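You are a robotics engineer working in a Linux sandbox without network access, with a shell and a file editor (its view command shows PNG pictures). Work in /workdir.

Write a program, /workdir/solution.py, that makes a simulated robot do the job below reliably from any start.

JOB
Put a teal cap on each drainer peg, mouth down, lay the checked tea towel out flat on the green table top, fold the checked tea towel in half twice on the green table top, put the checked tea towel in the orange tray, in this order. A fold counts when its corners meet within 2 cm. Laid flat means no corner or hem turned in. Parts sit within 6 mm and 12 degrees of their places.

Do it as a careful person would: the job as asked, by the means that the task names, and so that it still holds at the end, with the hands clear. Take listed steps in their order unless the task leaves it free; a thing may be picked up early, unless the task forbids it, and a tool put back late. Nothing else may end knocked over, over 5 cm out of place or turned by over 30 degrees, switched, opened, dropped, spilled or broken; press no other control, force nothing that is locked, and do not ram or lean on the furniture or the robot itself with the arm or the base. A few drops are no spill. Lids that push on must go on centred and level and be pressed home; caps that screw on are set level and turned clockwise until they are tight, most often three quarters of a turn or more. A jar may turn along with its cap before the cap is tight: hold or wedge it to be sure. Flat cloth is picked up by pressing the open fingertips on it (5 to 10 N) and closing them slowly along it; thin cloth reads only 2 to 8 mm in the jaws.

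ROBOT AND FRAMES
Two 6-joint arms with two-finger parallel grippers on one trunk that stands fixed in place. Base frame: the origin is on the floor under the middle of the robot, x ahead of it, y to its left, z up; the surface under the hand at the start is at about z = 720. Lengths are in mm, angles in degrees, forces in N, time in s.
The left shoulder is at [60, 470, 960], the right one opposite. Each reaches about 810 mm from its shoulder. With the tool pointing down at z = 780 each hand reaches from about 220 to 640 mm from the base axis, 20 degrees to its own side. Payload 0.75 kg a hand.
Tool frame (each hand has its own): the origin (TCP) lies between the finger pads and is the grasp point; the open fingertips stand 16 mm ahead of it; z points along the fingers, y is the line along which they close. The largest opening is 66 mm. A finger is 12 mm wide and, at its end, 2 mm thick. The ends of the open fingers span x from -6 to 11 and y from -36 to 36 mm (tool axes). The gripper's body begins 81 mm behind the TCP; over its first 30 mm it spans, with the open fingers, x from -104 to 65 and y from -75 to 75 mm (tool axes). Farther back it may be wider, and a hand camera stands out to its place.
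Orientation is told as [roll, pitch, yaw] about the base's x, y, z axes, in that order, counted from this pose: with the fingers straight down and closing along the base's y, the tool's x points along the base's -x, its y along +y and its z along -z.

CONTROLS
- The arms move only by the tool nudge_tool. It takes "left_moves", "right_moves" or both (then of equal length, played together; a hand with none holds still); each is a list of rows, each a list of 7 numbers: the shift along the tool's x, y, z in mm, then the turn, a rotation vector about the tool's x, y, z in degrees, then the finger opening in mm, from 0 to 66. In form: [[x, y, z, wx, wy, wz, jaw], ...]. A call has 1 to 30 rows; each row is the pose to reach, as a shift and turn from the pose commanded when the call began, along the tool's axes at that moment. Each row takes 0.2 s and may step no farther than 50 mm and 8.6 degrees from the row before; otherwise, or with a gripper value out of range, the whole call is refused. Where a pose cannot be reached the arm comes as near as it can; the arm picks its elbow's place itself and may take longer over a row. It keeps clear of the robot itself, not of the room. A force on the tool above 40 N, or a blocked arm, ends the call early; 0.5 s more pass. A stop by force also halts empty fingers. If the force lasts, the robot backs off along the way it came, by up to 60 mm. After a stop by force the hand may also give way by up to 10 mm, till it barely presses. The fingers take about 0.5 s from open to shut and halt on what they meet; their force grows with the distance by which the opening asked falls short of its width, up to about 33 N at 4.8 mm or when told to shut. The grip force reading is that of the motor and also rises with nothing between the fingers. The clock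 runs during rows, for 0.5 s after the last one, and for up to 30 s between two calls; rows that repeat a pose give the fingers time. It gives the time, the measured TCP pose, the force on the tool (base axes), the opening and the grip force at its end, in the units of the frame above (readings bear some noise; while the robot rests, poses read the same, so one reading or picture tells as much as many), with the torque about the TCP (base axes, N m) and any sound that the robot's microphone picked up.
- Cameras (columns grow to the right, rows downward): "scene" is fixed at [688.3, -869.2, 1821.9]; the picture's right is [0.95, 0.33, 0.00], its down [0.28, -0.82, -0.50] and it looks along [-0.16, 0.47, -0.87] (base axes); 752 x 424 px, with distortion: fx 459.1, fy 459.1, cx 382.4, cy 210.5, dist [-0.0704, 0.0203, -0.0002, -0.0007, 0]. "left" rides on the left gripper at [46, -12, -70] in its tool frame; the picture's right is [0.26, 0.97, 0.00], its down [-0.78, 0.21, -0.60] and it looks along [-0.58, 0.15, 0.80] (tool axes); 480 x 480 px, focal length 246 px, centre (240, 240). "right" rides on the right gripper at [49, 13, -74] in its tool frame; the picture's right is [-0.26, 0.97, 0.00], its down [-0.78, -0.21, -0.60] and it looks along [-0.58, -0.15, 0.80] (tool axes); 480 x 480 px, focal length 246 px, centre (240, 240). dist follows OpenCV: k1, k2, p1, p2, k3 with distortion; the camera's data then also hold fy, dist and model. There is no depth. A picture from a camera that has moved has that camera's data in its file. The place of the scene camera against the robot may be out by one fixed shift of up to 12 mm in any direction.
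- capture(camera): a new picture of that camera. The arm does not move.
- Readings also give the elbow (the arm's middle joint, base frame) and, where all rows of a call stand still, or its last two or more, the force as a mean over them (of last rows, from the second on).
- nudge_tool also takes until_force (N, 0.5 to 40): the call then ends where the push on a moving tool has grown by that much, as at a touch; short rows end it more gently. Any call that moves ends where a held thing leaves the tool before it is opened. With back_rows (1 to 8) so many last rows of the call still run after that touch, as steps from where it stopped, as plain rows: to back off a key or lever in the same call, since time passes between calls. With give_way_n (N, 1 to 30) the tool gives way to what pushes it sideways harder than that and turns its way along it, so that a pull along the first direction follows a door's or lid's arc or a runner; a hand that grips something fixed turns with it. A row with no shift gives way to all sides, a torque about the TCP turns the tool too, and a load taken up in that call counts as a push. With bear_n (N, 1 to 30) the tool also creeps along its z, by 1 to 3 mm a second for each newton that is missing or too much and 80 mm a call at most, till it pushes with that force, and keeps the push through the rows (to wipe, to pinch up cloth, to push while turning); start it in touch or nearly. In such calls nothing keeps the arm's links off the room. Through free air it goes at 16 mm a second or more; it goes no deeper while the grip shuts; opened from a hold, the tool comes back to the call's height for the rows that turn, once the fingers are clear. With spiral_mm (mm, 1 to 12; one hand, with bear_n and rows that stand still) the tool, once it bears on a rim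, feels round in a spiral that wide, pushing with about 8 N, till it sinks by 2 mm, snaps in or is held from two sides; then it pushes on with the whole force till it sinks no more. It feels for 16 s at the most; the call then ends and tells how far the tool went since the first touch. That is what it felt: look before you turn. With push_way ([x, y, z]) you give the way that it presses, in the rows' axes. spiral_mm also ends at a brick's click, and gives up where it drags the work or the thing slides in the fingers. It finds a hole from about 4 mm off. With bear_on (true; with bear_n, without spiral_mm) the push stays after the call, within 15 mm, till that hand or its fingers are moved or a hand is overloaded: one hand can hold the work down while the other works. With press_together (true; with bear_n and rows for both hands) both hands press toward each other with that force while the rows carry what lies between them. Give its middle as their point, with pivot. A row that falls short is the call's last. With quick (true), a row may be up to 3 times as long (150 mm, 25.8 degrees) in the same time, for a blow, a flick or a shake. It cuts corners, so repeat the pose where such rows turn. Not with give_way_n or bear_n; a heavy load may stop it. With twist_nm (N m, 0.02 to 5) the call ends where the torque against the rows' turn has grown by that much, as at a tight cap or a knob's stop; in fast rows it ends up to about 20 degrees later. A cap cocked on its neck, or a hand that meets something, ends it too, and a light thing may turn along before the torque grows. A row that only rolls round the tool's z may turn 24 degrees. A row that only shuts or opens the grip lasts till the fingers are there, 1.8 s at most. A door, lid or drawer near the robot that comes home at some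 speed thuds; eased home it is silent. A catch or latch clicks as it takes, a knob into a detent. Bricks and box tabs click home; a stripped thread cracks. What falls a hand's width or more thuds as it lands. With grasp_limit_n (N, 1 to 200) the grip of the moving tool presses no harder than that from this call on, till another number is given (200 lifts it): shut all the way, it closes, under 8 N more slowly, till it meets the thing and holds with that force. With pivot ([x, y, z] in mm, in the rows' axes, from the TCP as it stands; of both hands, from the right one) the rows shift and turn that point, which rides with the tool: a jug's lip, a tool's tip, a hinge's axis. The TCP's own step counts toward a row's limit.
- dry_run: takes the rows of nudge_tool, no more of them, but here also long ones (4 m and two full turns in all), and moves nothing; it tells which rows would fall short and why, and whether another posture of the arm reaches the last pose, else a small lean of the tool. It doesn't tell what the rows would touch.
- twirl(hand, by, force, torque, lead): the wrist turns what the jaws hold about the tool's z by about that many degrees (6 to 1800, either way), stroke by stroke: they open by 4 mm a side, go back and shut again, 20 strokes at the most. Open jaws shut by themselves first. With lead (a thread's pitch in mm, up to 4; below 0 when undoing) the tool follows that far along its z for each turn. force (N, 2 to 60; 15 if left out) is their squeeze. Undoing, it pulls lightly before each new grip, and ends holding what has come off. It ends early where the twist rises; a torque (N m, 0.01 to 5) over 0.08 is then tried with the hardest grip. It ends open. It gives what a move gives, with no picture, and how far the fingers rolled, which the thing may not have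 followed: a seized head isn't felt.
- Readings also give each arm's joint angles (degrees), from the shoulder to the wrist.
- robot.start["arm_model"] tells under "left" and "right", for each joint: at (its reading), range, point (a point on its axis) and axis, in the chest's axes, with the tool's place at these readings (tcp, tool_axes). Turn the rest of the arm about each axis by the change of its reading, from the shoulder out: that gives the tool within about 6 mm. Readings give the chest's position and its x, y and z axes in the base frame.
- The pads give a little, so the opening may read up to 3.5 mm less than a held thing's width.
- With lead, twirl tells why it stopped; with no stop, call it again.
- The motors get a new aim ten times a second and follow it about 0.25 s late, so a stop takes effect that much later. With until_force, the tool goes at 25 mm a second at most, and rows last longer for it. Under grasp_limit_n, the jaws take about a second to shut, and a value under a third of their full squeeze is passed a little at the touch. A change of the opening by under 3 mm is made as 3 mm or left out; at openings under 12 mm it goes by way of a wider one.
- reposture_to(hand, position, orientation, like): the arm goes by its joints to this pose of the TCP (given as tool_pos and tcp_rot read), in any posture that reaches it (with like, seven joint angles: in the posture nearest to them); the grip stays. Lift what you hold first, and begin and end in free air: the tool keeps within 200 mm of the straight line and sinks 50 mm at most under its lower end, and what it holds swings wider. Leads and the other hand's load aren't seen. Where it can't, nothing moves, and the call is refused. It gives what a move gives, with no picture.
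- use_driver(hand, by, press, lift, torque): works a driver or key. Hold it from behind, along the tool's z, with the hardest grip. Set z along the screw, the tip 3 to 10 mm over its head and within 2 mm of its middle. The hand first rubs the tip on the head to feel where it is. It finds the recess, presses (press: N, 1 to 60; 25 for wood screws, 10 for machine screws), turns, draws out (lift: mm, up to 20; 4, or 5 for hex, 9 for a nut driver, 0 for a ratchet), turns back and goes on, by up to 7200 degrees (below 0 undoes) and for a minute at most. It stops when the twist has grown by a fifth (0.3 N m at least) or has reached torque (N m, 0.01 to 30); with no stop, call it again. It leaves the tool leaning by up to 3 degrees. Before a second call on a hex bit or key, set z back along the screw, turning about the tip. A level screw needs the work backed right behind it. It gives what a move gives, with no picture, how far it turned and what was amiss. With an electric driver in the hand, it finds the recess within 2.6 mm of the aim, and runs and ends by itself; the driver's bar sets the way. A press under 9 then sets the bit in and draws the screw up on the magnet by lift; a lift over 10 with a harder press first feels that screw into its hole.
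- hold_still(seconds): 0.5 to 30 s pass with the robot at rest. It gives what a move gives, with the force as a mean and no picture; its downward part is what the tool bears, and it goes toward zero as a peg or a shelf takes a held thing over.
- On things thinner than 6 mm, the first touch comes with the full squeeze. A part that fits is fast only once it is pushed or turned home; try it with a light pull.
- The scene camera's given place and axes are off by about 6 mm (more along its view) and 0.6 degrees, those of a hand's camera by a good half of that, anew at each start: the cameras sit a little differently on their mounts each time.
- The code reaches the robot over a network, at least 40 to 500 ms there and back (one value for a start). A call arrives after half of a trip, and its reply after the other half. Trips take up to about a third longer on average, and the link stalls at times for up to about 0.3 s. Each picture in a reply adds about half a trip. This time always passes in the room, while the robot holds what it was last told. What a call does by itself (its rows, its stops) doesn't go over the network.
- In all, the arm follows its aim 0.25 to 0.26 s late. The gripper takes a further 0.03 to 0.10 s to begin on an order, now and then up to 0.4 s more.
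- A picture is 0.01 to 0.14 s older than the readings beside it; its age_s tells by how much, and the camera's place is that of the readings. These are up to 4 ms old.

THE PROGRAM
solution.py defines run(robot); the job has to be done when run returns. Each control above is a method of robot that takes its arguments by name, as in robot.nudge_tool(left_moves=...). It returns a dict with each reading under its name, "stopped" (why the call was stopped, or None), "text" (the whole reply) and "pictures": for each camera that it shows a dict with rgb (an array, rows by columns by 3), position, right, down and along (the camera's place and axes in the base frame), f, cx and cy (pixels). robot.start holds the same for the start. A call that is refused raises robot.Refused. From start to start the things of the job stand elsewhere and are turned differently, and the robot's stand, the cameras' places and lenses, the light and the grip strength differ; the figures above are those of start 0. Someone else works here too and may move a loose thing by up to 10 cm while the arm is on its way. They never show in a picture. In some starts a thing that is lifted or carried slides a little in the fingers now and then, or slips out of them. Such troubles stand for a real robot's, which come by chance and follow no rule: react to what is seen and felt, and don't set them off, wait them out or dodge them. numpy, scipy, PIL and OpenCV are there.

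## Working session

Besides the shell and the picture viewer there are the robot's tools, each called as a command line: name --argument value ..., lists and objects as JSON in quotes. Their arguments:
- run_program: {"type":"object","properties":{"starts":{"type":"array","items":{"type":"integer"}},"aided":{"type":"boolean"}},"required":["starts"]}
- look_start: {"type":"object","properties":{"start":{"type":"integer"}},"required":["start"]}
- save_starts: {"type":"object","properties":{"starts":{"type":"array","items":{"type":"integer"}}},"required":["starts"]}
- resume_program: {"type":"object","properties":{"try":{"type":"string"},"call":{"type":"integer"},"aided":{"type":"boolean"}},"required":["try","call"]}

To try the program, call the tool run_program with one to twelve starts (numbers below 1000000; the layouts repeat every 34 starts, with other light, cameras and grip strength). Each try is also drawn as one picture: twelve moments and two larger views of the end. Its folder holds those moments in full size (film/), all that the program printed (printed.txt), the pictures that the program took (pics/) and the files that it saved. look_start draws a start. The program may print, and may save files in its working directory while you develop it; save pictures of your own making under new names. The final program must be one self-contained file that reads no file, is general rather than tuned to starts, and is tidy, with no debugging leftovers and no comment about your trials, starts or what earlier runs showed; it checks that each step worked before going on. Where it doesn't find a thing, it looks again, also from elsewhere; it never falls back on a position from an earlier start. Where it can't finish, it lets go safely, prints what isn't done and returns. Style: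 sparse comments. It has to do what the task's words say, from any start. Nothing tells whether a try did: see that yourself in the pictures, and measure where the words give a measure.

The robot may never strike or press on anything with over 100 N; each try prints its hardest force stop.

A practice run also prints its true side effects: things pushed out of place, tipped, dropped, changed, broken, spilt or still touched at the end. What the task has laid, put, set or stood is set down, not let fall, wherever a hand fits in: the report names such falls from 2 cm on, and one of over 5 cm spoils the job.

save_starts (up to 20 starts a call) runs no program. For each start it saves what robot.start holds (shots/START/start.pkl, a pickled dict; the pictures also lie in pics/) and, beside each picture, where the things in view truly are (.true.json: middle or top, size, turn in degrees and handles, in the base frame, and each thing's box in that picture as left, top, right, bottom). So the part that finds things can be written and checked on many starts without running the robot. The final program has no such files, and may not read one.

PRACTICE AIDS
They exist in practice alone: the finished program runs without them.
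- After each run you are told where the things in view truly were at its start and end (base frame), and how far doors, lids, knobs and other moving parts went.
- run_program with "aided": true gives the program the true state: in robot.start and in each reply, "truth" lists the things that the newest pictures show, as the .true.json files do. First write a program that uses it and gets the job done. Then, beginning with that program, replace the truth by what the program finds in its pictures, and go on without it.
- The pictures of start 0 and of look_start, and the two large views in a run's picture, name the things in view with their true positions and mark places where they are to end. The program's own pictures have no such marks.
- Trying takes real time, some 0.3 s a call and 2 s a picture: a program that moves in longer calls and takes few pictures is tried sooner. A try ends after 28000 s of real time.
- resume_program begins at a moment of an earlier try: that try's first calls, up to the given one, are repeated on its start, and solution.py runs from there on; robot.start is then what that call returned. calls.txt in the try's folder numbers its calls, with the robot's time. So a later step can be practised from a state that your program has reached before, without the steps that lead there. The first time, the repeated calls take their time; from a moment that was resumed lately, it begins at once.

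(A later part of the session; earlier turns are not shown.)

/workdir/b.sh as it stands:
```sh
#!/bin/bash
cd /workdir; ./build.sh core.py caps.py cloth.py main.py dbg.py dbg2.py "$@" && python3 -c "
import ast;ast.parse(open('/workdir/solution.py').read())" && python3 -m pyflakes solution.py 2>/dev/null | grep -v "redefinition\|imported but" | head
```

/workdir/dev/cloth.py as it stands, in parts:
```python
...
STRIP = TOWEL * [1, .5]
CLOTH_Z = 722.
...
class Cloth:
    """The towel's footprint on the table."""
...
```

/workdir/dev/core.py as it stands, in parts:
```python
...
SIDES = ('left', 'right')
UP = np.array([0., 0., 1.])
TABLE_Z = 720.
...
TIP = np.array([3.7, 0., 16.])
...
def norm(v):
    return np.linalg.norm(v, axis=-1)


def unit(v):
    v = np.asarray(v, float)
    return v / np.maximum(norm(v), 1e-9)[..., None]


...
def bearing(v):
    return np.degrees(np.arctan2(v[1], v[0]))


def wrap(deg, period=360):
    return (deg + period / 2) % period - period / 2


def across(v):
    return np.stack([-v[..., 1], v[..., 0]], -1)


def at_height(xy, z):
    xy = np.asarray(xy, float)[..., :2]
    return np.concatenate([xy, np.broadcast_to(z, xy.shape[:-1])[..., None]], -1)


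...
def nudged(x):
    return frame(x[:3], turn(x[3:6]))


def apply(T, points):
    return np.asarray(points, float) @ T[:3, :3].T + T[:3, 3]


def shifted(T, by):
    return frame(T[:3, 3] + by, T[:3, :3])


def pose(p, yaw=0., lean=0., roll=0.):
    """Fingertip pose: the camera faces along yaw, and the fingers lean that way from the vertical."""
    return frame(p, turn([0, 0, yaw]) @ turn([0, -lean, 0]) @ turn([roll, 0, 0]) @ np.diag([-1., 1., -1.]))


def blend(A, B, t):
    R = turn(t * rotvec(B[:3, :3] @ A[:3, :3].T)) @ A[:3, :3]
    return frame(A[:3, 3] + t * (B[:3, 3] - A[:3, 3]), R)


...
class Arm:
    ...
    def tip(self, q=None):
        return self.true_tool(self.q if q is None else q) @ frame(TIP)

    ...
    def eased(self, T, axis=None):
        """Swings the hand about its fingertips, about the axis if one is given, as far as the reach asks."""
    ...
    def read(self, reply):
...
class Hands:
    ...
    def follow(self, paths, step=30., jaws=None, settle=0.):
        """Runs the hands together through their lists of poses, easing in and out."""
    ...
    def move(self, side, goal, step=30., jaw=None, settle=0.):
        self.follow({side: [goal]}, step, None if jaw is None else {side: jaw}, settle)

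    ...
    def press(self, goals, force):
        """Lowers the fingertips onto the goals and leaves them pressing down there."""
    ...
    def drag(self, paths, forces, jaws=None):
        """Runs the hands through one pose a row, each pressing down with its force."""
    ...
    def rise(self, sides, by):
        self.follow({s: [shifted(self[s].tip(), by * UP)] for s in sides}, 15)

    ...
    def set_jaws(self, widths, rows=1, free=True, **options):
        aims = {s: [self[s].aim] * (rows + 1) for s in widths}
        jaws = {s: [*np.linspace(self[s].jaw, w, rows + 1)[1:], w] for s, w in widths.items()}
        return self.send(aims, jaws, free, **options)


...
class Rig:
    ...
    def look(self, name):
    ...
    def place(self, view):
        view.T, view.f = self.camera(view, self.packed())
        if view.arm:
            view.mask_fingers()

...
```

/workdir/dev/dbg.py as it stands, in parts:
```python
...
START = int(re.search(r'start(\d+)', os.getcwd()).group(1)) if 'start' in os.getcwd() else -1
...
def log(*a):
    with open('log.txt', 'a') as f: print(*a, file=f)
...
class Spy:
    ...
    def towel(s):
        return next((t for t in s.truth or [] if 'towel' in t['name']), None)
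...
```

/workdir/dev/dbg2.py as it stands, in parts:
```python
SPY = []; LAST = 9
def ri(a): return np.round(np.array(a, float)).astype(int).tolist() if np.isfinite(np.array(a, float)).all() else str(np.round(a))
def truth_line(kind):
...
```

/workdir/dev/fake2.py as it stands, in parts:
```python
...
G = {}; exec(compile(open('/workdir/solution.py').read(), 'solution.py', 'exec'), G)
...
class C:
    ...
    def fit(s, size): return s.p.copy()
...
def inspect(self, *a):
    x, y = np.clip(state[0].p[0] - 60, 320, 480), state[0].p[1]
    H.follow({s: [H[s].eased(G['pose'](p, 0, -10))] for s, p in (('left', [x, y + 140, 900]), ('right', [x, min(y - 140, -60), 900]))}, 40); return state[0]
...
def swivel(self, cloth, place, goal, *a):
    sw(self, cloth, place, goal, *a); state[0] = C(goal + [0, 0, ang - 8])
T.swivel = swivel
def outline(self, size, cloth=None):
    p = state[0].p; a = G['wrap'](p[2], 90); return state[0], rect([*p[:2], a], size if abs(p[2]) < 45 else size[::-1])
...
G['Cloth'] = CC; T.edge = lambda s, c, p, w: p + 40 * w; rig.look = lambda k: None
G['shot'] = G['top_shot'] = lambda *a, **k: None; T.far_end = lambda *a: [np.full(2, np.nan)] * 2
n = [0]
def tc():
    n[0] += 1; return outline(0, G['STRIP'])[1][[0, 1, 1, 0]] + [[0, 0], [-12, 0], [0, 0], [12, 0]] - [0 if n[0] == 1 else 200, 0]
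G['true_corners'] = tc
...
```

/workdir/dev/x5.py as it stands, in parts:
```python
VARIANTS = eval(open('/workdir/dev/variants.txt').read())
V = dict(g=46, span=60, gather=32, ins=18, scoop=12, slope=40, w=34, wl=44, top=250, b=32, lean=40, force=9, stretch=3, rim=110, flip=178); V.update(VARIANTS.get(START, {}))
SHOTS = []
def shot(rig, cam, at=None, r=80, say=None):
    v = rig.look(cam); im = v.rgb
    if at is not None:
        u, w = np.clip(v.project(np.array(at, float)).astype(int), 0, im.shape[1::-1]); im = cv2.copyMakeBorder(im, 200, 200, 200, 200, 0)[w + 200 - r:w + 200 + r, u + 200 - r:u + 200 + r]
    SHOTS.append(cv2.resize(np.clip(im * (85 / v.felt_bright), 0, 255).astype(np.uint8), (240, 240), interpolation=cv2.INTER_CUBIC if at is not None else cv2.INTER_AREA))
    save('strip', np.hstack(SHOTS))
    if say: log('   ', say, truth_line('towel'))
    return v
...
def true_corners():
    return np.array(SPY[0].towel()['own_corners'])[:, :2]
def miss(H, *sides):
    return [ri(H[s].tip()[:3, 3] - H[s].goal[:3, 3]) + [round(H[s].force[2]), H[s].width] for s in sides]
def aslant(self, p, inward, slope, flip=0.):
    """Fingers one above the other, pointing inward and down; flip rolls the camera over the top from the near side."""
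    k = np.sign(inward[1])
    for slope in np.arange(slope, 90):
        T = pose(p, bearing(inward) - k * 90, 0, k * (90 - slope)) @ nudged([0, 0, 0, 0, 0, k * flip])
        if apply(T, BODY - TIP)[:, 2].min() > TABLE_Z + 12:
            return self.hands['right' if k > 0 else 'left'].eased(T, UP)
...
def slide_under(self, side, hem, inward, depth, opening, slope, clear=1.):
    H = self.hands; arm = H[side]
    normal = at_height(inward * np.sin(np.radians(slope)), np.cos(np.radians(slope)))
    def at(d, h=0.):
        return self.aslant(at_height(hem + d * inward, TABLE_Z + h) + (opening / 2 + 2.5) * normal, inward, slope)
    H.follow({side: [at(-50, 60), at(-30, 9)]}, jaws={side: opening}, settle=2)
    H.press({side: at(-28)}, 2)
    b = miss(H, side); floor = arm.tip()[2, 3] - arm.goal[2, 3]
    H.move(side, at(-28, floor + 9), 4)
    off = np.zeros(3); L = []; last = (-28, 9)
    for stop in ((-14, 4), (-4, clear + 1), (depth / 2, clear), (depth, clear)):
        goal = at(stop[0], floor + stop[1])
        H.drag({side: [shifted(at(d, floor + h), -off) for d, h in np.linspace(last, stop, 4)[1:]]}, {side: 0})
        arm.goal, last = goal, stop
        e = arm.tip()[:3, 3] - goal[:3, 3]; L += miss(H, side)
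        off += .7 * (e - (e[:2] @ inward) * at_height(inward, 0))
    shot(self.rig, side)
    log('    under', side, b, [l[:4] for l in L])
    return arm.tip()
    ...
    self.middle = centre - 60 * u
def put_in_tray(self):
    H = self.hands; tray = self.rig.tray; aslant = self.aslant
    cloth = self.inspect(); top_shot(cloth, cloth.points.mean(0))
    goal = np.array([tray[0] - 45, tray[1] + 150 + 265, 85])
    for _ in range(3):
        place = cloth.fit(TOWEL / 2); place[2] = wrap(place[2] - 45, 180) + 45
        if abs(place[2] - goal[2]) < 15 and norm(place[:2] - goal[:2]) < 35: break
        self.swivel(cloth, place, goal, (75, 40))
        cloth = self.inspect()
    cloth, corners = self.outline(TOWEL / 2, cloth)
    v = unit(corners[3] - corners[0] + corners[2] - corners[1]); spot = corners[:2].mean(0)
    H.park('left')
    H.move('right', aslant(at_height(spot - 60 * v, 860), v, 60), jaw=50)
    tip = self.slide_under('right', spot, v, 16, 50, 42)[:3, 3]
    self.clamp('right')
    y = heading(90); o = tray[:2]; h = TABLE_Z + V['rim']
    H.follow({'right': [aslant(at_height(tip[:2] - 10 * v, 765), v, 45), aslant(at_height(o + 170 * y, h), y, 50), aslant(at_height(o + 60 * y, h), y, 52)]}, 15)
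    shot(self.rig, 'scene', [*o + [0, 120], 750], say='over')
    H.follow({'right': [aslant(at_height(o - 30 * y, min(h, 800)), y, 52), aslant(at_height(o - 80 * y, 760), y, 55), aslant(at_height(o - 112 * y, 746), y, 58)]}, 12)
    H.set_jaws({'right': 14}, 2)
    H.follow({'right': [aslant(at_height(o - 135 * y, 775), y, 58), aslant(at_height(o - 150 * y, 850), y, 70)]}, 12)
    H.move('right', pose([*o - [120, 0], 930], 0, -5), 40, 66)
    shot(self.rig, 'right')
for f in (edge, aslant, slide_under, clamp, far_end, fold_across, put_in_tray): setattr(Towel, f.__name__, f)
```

```bash
cd /workdir && python3 - <<'E'
s=open('dev/x5.py').read()
head=s[:s.index('def aslant')].replace("V = dict(g=46, span=60, gather=32, ins=18, scoop=12, slope=40, w=34, wl=44, top=250, b=32, lean=40, force=9, stretch=3, rim=110, flip=178)",
 "V = dict(k=1, n0=7, g=36, span=62, gather=18, ins=13, clear=4, scoop=12, w=40, top=285, b=9, lean=40, force=7, stretch=3, rim=110, flip=178, land=7)")
tray=s[s.index('def put_in_tray'):s.index('for f in (edge')]
body='''
SLOPE = 43.
BODY = np.array(list(itertools.product((-104, 65), (-75, 75), (-81, -111))))
def aslant(self, p, inward, slope=SLOPE, flip=0.):
    """Fingers one above the other, pointing inward and down; flip rolls the camera over the top from the near side."""
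    k = np.sign(inward[1])
    for slope in np.arange(slope, 90):
        T = pose(p, bearing(inward) - k * 90, 0, k * (90 - slope)) @ nudged([0, 0, 0, 0, 0, k * flip])
        if apply(T, BODY - TIP)[:, 2].min() > TABLE_Z + 9:
            return self.hands['right' if k > 0 else 'left'].eased(T, UP)
def ramp(self, spot, height, inward, opening, flip=0.):
    """The pose that puts the lower fingertip at that height over the spot."""
    normal = at_height(inward * np.sin(np.radians(SLOPE)), np.cos(np.radians(SLOPE)))
    return self.aslant(at_height(spot, TABLE_Z + height) + (opening / 2 + 2.5) * normal, inward, SLOPE, flip)
def hover(self, side, inward, opening, stops):
    """Leads the lower fingertip through (spot, height) stops, correcting the sag as it goes."""
    H = self.hands; arm = H[side]; off = np.zeros(3); L = []
    for (a, low), (b, high) in zip(stops, stops[1:]):
        way = [self.ramp(a + t * (b - a), low + t * (high - low), inward, opening) for t in (1 / 3, 2 / 3, 1)]
        H.drag({side: [shifted(T, -off) for T in way]}, {side: 0})
        arm.goal = way[-1]
        e = arm.tip()[:3, 3] - arm.goal[:3, 3]; L += miss(H, side)
        off += .7 * (e - (e[:2] @ inward) * at_height(inward, 0))
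    log('    hover', side, [l[:4] for l in L])
def feel_table(self, side, spot, inward, opening):
    H = self.hands; arm = H[side]
    H.follow({side: [self.ramp(spot - 22 * inward, 60, inward, opening), self.ramp(spot, 9, inward, opening)]}, jaws={side: opening}, settle=2)
    H.press({side: self.ramp(spot, 0, inward, opening)}, 2)
    floor = arm.tip()[2, 3] - arm.goal[2, 3]; log('    floor', side, miss(H, side))
    H.move(side, self.ramp(spot, floor + 9, inward, opening), 4)
    return floor
def clamp(self, side, inward, rise=0.):
    """Shuts the jaws while the lower finger stays nearly where it is."""
    H = self.hands; arm = H[side]; T = arm.tip(); w = arm.jaw
    normal = T[:3, 1] * np.sign(T[2, 1]); t = np.linspace(0, 1, 7)[1:]
    path = [shifted(T, s * (rise * UP - w / 2 * normal)) for s in t]
    H.drag({side: path}, {side: 0}, {side: list(w * (1 - t))})
    arm.goal = path[-1]
    H.set_jaws({side: 0}, 1, free=False, grasp_limit_n=200); arm.jaw = 0
    log('    clamp', side, miss(H, side))
def scoop(self, side, spot, inward, depth, opening):
    floor = self.feel_table(side, spot - 28 * inward, inward, opening)
    self.hover(side, inward, opening, [(spot + d * inward, floor + h) for d, h in ((-28, 9), (-14, 4), (-4, 2), (depth / 2, 1), (depth, 1))])
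    shot(self.rig, side)
    self.clamp(side, inward, 8)
    return floor
def edge(self, cloth, start, way):
    line = start + np.arange(0, 80, .5)[:, None] * way
    return line[np.argmax(cloth.plan.at(cloth.mask * 1., line) < .5)]
def corner_near(cloth, guess, diagonal):
    points = cloth.points[norm(cloth.points - guess) < 70]
    if not len(points): return np.full(2, np.nan)
    reach = points @ unit(diagonal)
    corner = points[reach > reach.max() - 1.5].mean(0)
    return corner if cloth.known[norm(cloth.plan.points - corner) < 9].mean() > .8 else np.full(2, np.nan)
def rel(C, u, n, o=0): return ri((np.array(C)[..., :2] - o) @ np.array([u, n]).T)
def stack():
    C = np.array(SPY[0].towel()['own_corners']); return ri(C - [*C[:, :2].mean(0), 720])
def fold_across(self):
    H = self.hands; log('VARIANT', VARIANTS.get(START)); g = V['g']; aslant = self.aslant; k = V['k']
    hand, other = SIDES[::k]
    goal = np.array([508, self.beside + 262, 0])
    for attempt in range(5):
        cloth = self.inspect(); place = cloth.fit(STRIP); place[2] = wrap(place[2] + 45 * k, 180) - 45 * k
        if abs(place[2] - goal[2]) < 8 and abs(place[0] - goal[0] - 10) < 18 and abs(place[1] - goal[1]) < 25: break
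        if k > 0 and place[2] < -45:
            self.swivel(cloth, place + [0, 0, 180], goal + [-40, 0, 180], (130, 40), .5)
        else:
            self.swivel(cloth, place, goal + [6, 0, 0], (130, 40))
    cloth, corners = self.outline(STRIP, cloth); C0 = true_corners()
    u = unit(corners[1] - corners[0] + corners[2] - corners[3]); v = across(u); n = k * v
    i = np.argsort(C0 @ u); off = self.rig.board[:2] - SPY[0].board
    rough = dict(zip(SIDES, corners[[3, 0]]))
    H.follow({s: [aslant(at_height(rough[s] + 55 * u + j * 55 * v, 850), -j * v, 60)] for s, j in zip(SIDES, (1, -1))}, jaws={'left': 66, 'right': 66})
    views = {s: self.rig.look(s) for s in SIDES}
    corner = corner_near(Cloth([views[hand]], self.rig), rough[hand], n - u)
    tube = Cloth([views[other]], self.rig, 727); bend = corner_near(tube, rough[other], -n - u)
    log('    near', rel(corner, u, n, C0[i[0]] + off), 'bend', rel(bend, u, n, corner), 'at', ri(corner), truth_line('towel'))
    if not np.isfinite(corner).all(): corner = C0[i[0]] + off
    if not np.isfinite(bend).all(): bend = corner + 10 * u - 157 * n
    crease = self.edge(tube, bend + 36 * u + 40 * n, -n)
    span, gather, force = V['span'], V['gather'], V['force']
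    centre = corner + (V['n0'] + span / 2) * u
    hump = pose(at_height(centre - V['b'] * n, CLOTH_Z + 1), bearing(n), V['lean'])
    H.follow({other: [blend(H[other].tip(), shifted(hump, 110 * UP), .5)], hand: [aslant(at_height(centre + 80 * n, 830), -n, 50)]})
    H.follow({other: [shifted(hump, 80 * UP), shifted(hump, 10 * UP)]}, jaws={other: span}, settle=1)
    H.press({other: hump}, force); first = H[other].tip()[:2, 3]; log('    hump', miss(H, other))
    t = np.linspace(0, 1, 5)[1:]; shift = at_height(gather / 2 * u, 0)
    H.drag({other: [shifted(hump, s * shift) for s in t]}, {other: force}, {other: list(span - t * gather)})
    mouth = corner + (H[other].tip()[:2, 3] - corner) @ u * u
    floor = {hand: self.feel_table(hand, mouth + 30 * n, -n, V['w'])}; f = floor[hand]; c = V['clear']
    shot(self.rig, hand)
    self.hover(hand, -n, V['w'], [(mouth - d * n, f + h) for d, h in ((-30, 9), (-14, c + 1), (0, c), (V['ins'], c))])
    shot(self.rig, hand)
    H.drag({other: [shifted(hump, (1 - s) * shift) for s in t]}, {other: force}, {other: list(span - (1 - t) * gather)})
    moved = H[other].tip()[:2, 3] - first; log('    moved', rel(moved, u, n), 'mouth', rel(mouth, u, n, corner))
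    H.rise([other], 60)
    spot = corner + g * u - 16 * n; last = mouth - V['ins'] * n
    self.hover(hand, -n, V['w'], [(last + s * (spot - last), f + c) for s in np.linspace(0, 1, 2 + int(norm(spot - last) / 15))])
    shot(self.rig, hand)
    self.clamp(hand, -n, 1)
    H.move(other, aslant(at_height(crease - 50 * n, 850), n, 60), 20, 44)
    shot(self.rig, hand); C = true_corners()
    log('    one', rel(C[i[:2]], u, n, corner - off), 'tip', rel(H[hand].tip()[:2, 3], u, n, corner), 'z', [c[2] - 720 for c in SPY[0].towel()['own_corners']])
    floor[other] = self.scoop(other, crease, n, V['scoop'], 44)
    tips = {s: H[s].tip()[:2, 3] for s in SIDES}; inward = {hand: -n, other: n}
    tips[hand] = tips[hand] + 2 * n; tips[other] = crease + V['scoop'] * n
    def both(way, u=u):
        return {s: [aslant(at_height(tips[s] + a * u, TABLE_Z + h), -j * across(u), slope, flip) for a, h, flip, slope in way] for s, j in zip(SIDES, (1, -1))}
    H.follow(both([(0, 50, 0, 38)]), 12)
    shot(self.rig, hand); self.rig.look(other); log('    up', stack(), [H[s].width for s in SIDES])
    pull = min(285 - tips[hand][0], 0)
    H.follow(both([(pull / 2, 130, 45, 22), (pull, V['top'], 85, 15)]), 20)
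    s = pull + 463 - g - V['top'] + 80; c = s - 231; r = 231 - g - 7
    H.follow(both([(c + 10, r + 6, 100, 15), (c + r * .5, r * .87, 125, 25), (c + r * .7, r * .7, 145, 30)]), 20)
    views = [shot(self.rig, j) for j in SIDES]; C = true_corners()
    guess = corner + (g + s) * u
    far = corner_near(Cloth(views, self.rig, 723), guess, u + n); end = corner_near(Cloth(views, self.rig, 727), guess - 157 * n, u - n)
    true = C[i[3]] + off
    log('    far', ri(far), 'err', rel(far, u, n, true), 'guess err', rel(guess, u, n, true), 'end', rel(end, u, n, far), 'pair', stack())
    if not norm(far - true) < 6: far = true
    if not norm(end - far + 157 * n + 6 * u) < 25: end = far - 157 * n - 6 * u
    a, b = unit(bend - corner), unit(end - far)
    M = np.outer(b, a) - np.outer(across(b), across(a))
    tips = {s: far + M @ (p - corner) for s, p in tips.items()}; u = -M @ u; v = across(u)
    H.follow(both([(-15, 70, V['flip'], 35), (0, 40, V['flip'], 40)], u), 12)
    shot(self.rig, hand); log('    pre', rel(true_corners(), u, k * v, far - off), [c[2] - 720 for c in SPY[0].towel()['own_corners']])
    def down(s, j, w=0, out=0, up=0): return self.ramp(tips[s] + j * out * v, floor[s] + V['land'] + up + (4 if s == other else 0), -j * v, w, V['flip'])
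    H.follow({s: [down(s, j)] for s, j in zip(SIDES, (1, -1))}, 8, settle=1.2)
    shot(self.rig, hand); log('    down', rel(true_corners(), u, k * v, far - off), [c[2] - 720 for c in SPY[0].towel()['own_corners']], miss(H, *SIDES))
    jaws = [5, 10, 15]
    H.drag({s: [down(s, j, w) for w in jaws] for s, j in zip(SIDES, (1, -1))}, dict.fromkeys(SIDES, 0), {s: jaws for s in SIDES})
    H.follow({s: [down(s, j, 15, 25, 2), down(s, j, 15, 50, 60)] for s, j in zip(SIDES, (1, -1))}, 10)
    centre = (tips['left'] + tips['right']) / 2
    H.follow({s: [aslant(at_height(centre + j * 150 * v, 900), -j * v, slope, f) for f, slope in ((150, 40), (100, 60), (50, 70), (0, 70))] for s, j in zip(SIDES, (1, -1))})
    self.middle = centre - 60 * u
'''
tray=tray.replace("""    tip = self.slide_under('right', spot, v, 16, 50, 42)[:3, 3]
    self.clamp('right')
""","""    self.scoop('right', spot, v, 16, 50); tip = H['right'].tip()[:3, 3]
""").replace("    shot(self.rig, 'scene', [*o + [0, 120], 750], say='over')\n","")
open('dev/x6.py','w').write(head+body+tray+"for f in (edge, aslant, ramp, hover, feel_table, clamp, scoop, fold_across, put_in_tray): setattr(Towel, f.__name__, f)\n")
f=open('dev/fake2.py').read()
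f=f.replace("T.far_end = lambda *a: [np.full(2, np.nan)] * 2","G['corner_near'] = lambda c, g, d: g; G['stack'] = lambda: 0").replace("[0 if n[0] == 1 else 200, 0]","[0 if n[0] < 3 else 225, 0]")
f=f.replace("state[0] = C(goal + [0, 0, ang - 8])","state[0] = C(goal + [0, 0, ang - 8])")
f=f.replace("return outline(0, G['STRIP'])[1][[0, 1, 1, 0]] + [[0, 0], [-12, 0], [0, 0], [12, 0]]","return outline(0, G['STRIP'])[1][[0, 1, 1, 0] if G['V']['k'] < 0 else [3, 2, 2, 3]] + [[0, 0], [-12, 0], [0, 0], [12, 0]]")
open('dev/fake2.py','w').write(f)
E
cat > dev/variants.txt <<'E'
{1:dict(), 2:dict(gather=26), 3:dict(gather=13,span=66,g=38), 6:dict(n0=-6,gather=26,g=32), 8:dict(n0=22,g=40), 10:dict(n0=45,g=36,span=66),
 11:dict(b=16,gather=22,ins=16), 15:dict(n0=7,span=50,gather=14,g=32,land=4), 4:dict(k=-1,n0=22,g=42), 5:dict(k=-1,n0=45,g=42,span=66), 7:dict(k=-1,n0=-6,gather=32,g=38), 9:dict(k=-1,n0=20,gather=26,b=14,g=46)}
E
./b.sh x6.py; for a in "027_start15 8" "027_start6 8" "030_start8 12" "029_start1 3"; do python3 dev/fake2.py $a; done; python3 - <<'E'
import json,glob
for s in range(16):
    t=json.load(open(glob.glob('/workdir/shots/%d/pics/*scene.true.json'%s)[0]))
    t=t if isinstance(t,list) else t.get('things',t)
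    print(s,[x['centre'][:2] for x in t if 'tray' in x['name']],end='; ')
E
```

```text
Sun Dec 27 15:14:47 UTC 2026
near 213 beside -200
call last):
  File "/workdir/dev/fake2.py", line 63, in <module>
    tw.fold_across(); print('t', F.t); state[0] = C([440, tw.beside + 262, ang]); tw.put_in_tray(); print('t', F.t)
    ~~~~~~~~~~~~~~^^
  File "solution.py", line 1416, in fold_across
    self.swivel(cloth, place + [0, 0, 180], goal + [-40, 0, 180], (130, 40), .5)
    ~~~~~~~~~~~^^^^^^^^^^^^^^^^^^^^^^^^^^^^^^^^^^^^^^^^^^^^^^^^^^^^^^^^^^^^^^^^^
  File "/workdir/dev/fake2.py", line 48, in swivel
    sw(self, cloth, place, goal, *a); state[0] = C(goal + [0, 0, ang - 8])
    ~~^^^^^^^^^^^^^^^^^^^^^^^^^^^^^^
  File "solution.py", line 1064, in swivel
    raise Trouble('the towel is out of reach')
Trouble: the towel is out of reach

left [ 31.  10. 106.   1.  49.  12.] [ 33.  11. 120.  11.  73.  25.]
right [  37.   22.   63.  -10.   66. -106.] [52. 37. 89. 10. 91. 52.]
near 258 beside -249
t 125.19999999999996
t 182.39999999999998
left [ 11.  -8.  46.  -0.  25. -66.] [ 62.  66. 134. 118.  92. 154.]
right [ -17.    7.   45.  -11.   21. -115.] [ 61.  67. 127. 114.  93. 158.]
near 210 beside -195
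call last):
  File "/workdir/dev/fake2.py", line 63, in <module>
    tw.fold_across(); print('t', F.t); state[0] = C([440, tw.beside + 262, ang]); tw.put_in_tray(); print('t', F.t)
    ~~~~~~~~~~~~~~^^
  File "solution.py", line 1416, in fold_across
    self.swivel(cloth, place + [0, 0, 180], goal + [-40, 0, 180], (130, 40), .5)
    ~~~~~~~~~~~^^^^^^^^^^^^^^^^^^^^^^^^^^^^^^^^^^^^^^^^^^^^^^^^^^^^^^^^^^^^^^^^^
  File "/workdir/dev/fake2.py", line 48, in swivel
    sw(self, cloth, place, goal, *a); state[0] = C(goal + [0, 0, ang - 8])
    ~~^^^^^^^^^^^^^^^^^^^^^^^^^^^^^^
  File "solution.py", line 1064, in swivel
    raise Trouble('the towel is out of reach')
Trouble: the towel is out of reach

left [ 33.   9. 107.   1.  50.  12.] [ 33.  13. 115.   8.  70.  28.]
right [  36.   21.   61.  -12.   65. -107.] [52. 38. 90.  7. 93. 55.]
near 213 beside -203
call last):
  File "/workdir/dev/fake2.py", line 63, in <module>
    tw.fold_across(); print('t', F.t); state[0] = C([440, tw.beside + 262, ang]); tw.put_in_tray(); print('t', F.t)
    ~~~~~~~~~~~~~~^^
  File "solution.py", line 1416, in fold_across
    self.swivel(cloth, place + [0, 0, 180], goal + [-40, 0, 180], (130, 40), .5)
    ~~~~~~~~~~~^^^^^^^^^^^^^^^^^^^^^^^^^^^^^^^^^^^^^^^^^^^^^^^^^^^^^^^^^^^^^^^^^
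  File "/workdir/dev/fake2.py", line 48, in swivel
    sw(self, cloth, place, goal, *a); state[0] = C(goal + [0, 0, ang - 8])
    ~~^^^^^^^^^^^^^^^^^^^^^^^^^^^^^^
  File "solution.py", line 1064, in swivel
    raise Trouble('the towel is out of reach')
Trouble: the towel is out of reach

left [ 32.  10. 106.   1.  51.  11.] [ 33.  13. 115.   7.  72.  28.]
right [  36.   23.   61.  -10.   66. -107.] [51. 38. 88. 13. 92. 47.]Traceback (most recent call last):
  File "<stdin>", line 5, in <module>
KeyError: 'centre'
```

```bash
cd /workdir && sed -i 's/goal + \[-40, 0, 180\], (130, 40), .5)/goal + [-45, 0, 180], (130, -40), .3)/' dev/x6.py && ./b.sh x6.py; for a in "027_start15 8" "027_start6 8" "030_start8 12" "029_start1 3"; do python3 dev/fake2.py $a; done; grep -c . /tmp/fake_start15/log.txt; python3 - <<'E'
import pickle
import json,glob
t=json.load(open(glob.glob('/workdir/shots/0/pics/*scene.true.json')[0]))
t=t if isinstance(t,list) else t.get('things',t)
print([x for x in t if 'towel' in x['name']])
E
```

```text
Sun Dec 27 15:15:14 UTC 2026
near 213 beside -200
t 129.29999999999995
t 187.19999999999993
left [  9.  -8.  46.   1.  26. -73.] [ 52.  65. 139. 116.  88. 146.]
right [ -15.   10.   47.  -10.   27. -106.] [ 61.  66. 121. 125.  94. 166.]
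near 258 beside -249
t 124.09999999999997
t 181.29999999999998
left [ 11.  -8.  46.  -0.  25. -66.] [ 57.  66. 134. 118.  92. 154.]
right [ -17.    7.   46.  -11.   21. -115.] [ 61.  67. 127. 114.  93. 158.]
near 210 beside -195
F.t); state[0] = C([440, tw.beside + 262, ang]); tw.put_in_tray(); print('t', F.t)
    ~~~~~~~~~~~~~~^^
  File "solution.py", line 1478, in fold_across
    H.follow({s: [down(s, j)] for s, j in zip(SIDES, (1, -1))}, 8, settle=1.2)
    ~~~~~~~~^^^^^^^^^^^^^^^^^^^^^^^^^^^^^^^^^^^^^^^^^^^^^^^^^^^^^^^^^^^^^^^^^^
  File "<string>", line 18, in new_follow
  File "solution.py", line 292, in follow
    aims[side] = self[side].aims(self[side].joint_path(poses))
                                 ~~~~~~~~~~~~~~~~~~~~~^^^^^^^
  File "solution.py", line 229, in joint_path
    raise Trouble('the %s hand cannot reach %s' % (self.side, T[:3, 3].round()))
Trouble: the right hand cannot reach [485.  23. 755.]

left [ 19.  -6.  50.   1.  24. -73.] [ 54.  64. 144. 122.  84. 139.]
right [  35.   12.   45.  -12.   31. -107.] [ 59.  68. 120. 114.  98. 173.]
near 213 beside -203
fast joint right [ 49.  21. 111.  47.  28.  18.] [ 48.  24. 114.  70.  24.  -6.]
fast joint right [ 48.  24. 114.  70.  24.  -6.] [ 48.  27. 116.  96.  25. -33.]
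t 124.29999999999998
t 181.50000000000003
left [ 10.  -9.  49.   1.  23. -68.] [ 54.  65. 140. 102.  87. 152.]
right [ -17.   10.   47.  -10.   24. -107.] [ 61.  66. 122. 139.  93. 154.]
19
[{'name': 'checked tea towel', 'centre': [448.0, 188.0, 720.0], 'corners': [[234.0, -5.0, 716.0], [691.0, 62.0, 722.0], [657.0, 376.0, 721.0], [230.0, 308.0, 678.0]], 'top_z': 724.0, 'own_corners': [[234.0, -5.0, 716.0], [691.0, 62.0, 722.0], [657.0, 376.0, 721.0], [230.0, 308.0, 678.0]], 'lies_open': 1.0, 'box': [335, 49, 494, 137]}]
```

```bash
cd /workdir && python3 - <<'E'
s=open('dev/x6.py').read()
s=s.replace("def ramp(self, spot, height, inward, opening, flip=0.):","def ramp(self, spot, height, inward, opening, flip=0., slope=SLOPE):")
s=s.replace("normal = at_height(inward * np.sin(np.radians(SLOPE)), np.cos(np.radians(SLOPE)))","normal = at_height(inward * np.sin(np.radians(slope)), np.cos(np.radians(slope)))").replace("* normal, inward, SLOPE, flip)","* normal, inward, slope, flip)")
s=s.replace("(4 if s == other else 0), -j * v, w, V['flip'])","(10 if s == other else 0), -j * v, w, V['flip'], 38 if s == other else 42)")
s=s.replace("goal = np.array([508, self.beside + 262, 0])","goal = np.array([508, self.beside + 252, 0])").replace("(0, 40, V['flip'], 40)]","(0, 40, V['flip'], 38)]")
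open('dev/x6.py','w').write(s)
E
./b.sh x6.py; for a in "027_start15 13" "030_start8 12" "030_start8 4"; do python3 dev/fake2.py $a; done
```

```text
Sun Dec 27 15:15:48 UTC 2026
near 213 beside -200
t 128.19999999999996
t 183.69999999999996
left [  9.  -8.  47.   1.  28. -75.] [ 53.  66. 138. 129.  88. 142.]
right [ -15.   10.   47.  -10.   28. -106.] [ 59.  66. 121. 113.  92. 162.]
near 210 beside -195
t 127.09999999999997
t 183.69999999999996
left [ 11.  -9.  50.   1.  22. -71.] [ 55.  64. 143. 124.  86. 143.]
right [ -14.   11.   45.  -12.   31. -107.] [ 59.  68. 121. 114.  97. 167.]
near 210 beside -195
fast joint right [ 48.  22. 110.  41.  32.  23.] [ 48.  25. 113.  63.  28.   1.]
fast joint right [ 48.  25. 113.  63.  28.   1.] [ 47.  28. 115.  88.  29. -25.]
t 128.19999999999996
t 186.29999999999995
left [ 11.  -9.  49.   1.  22. -67.] [ 55.  64. 141. 106.  86. 149.]
right [ -14.   10.   45.  -12.   28. -107.] [ 60.  68. 123. 133.  97. 153.]
```

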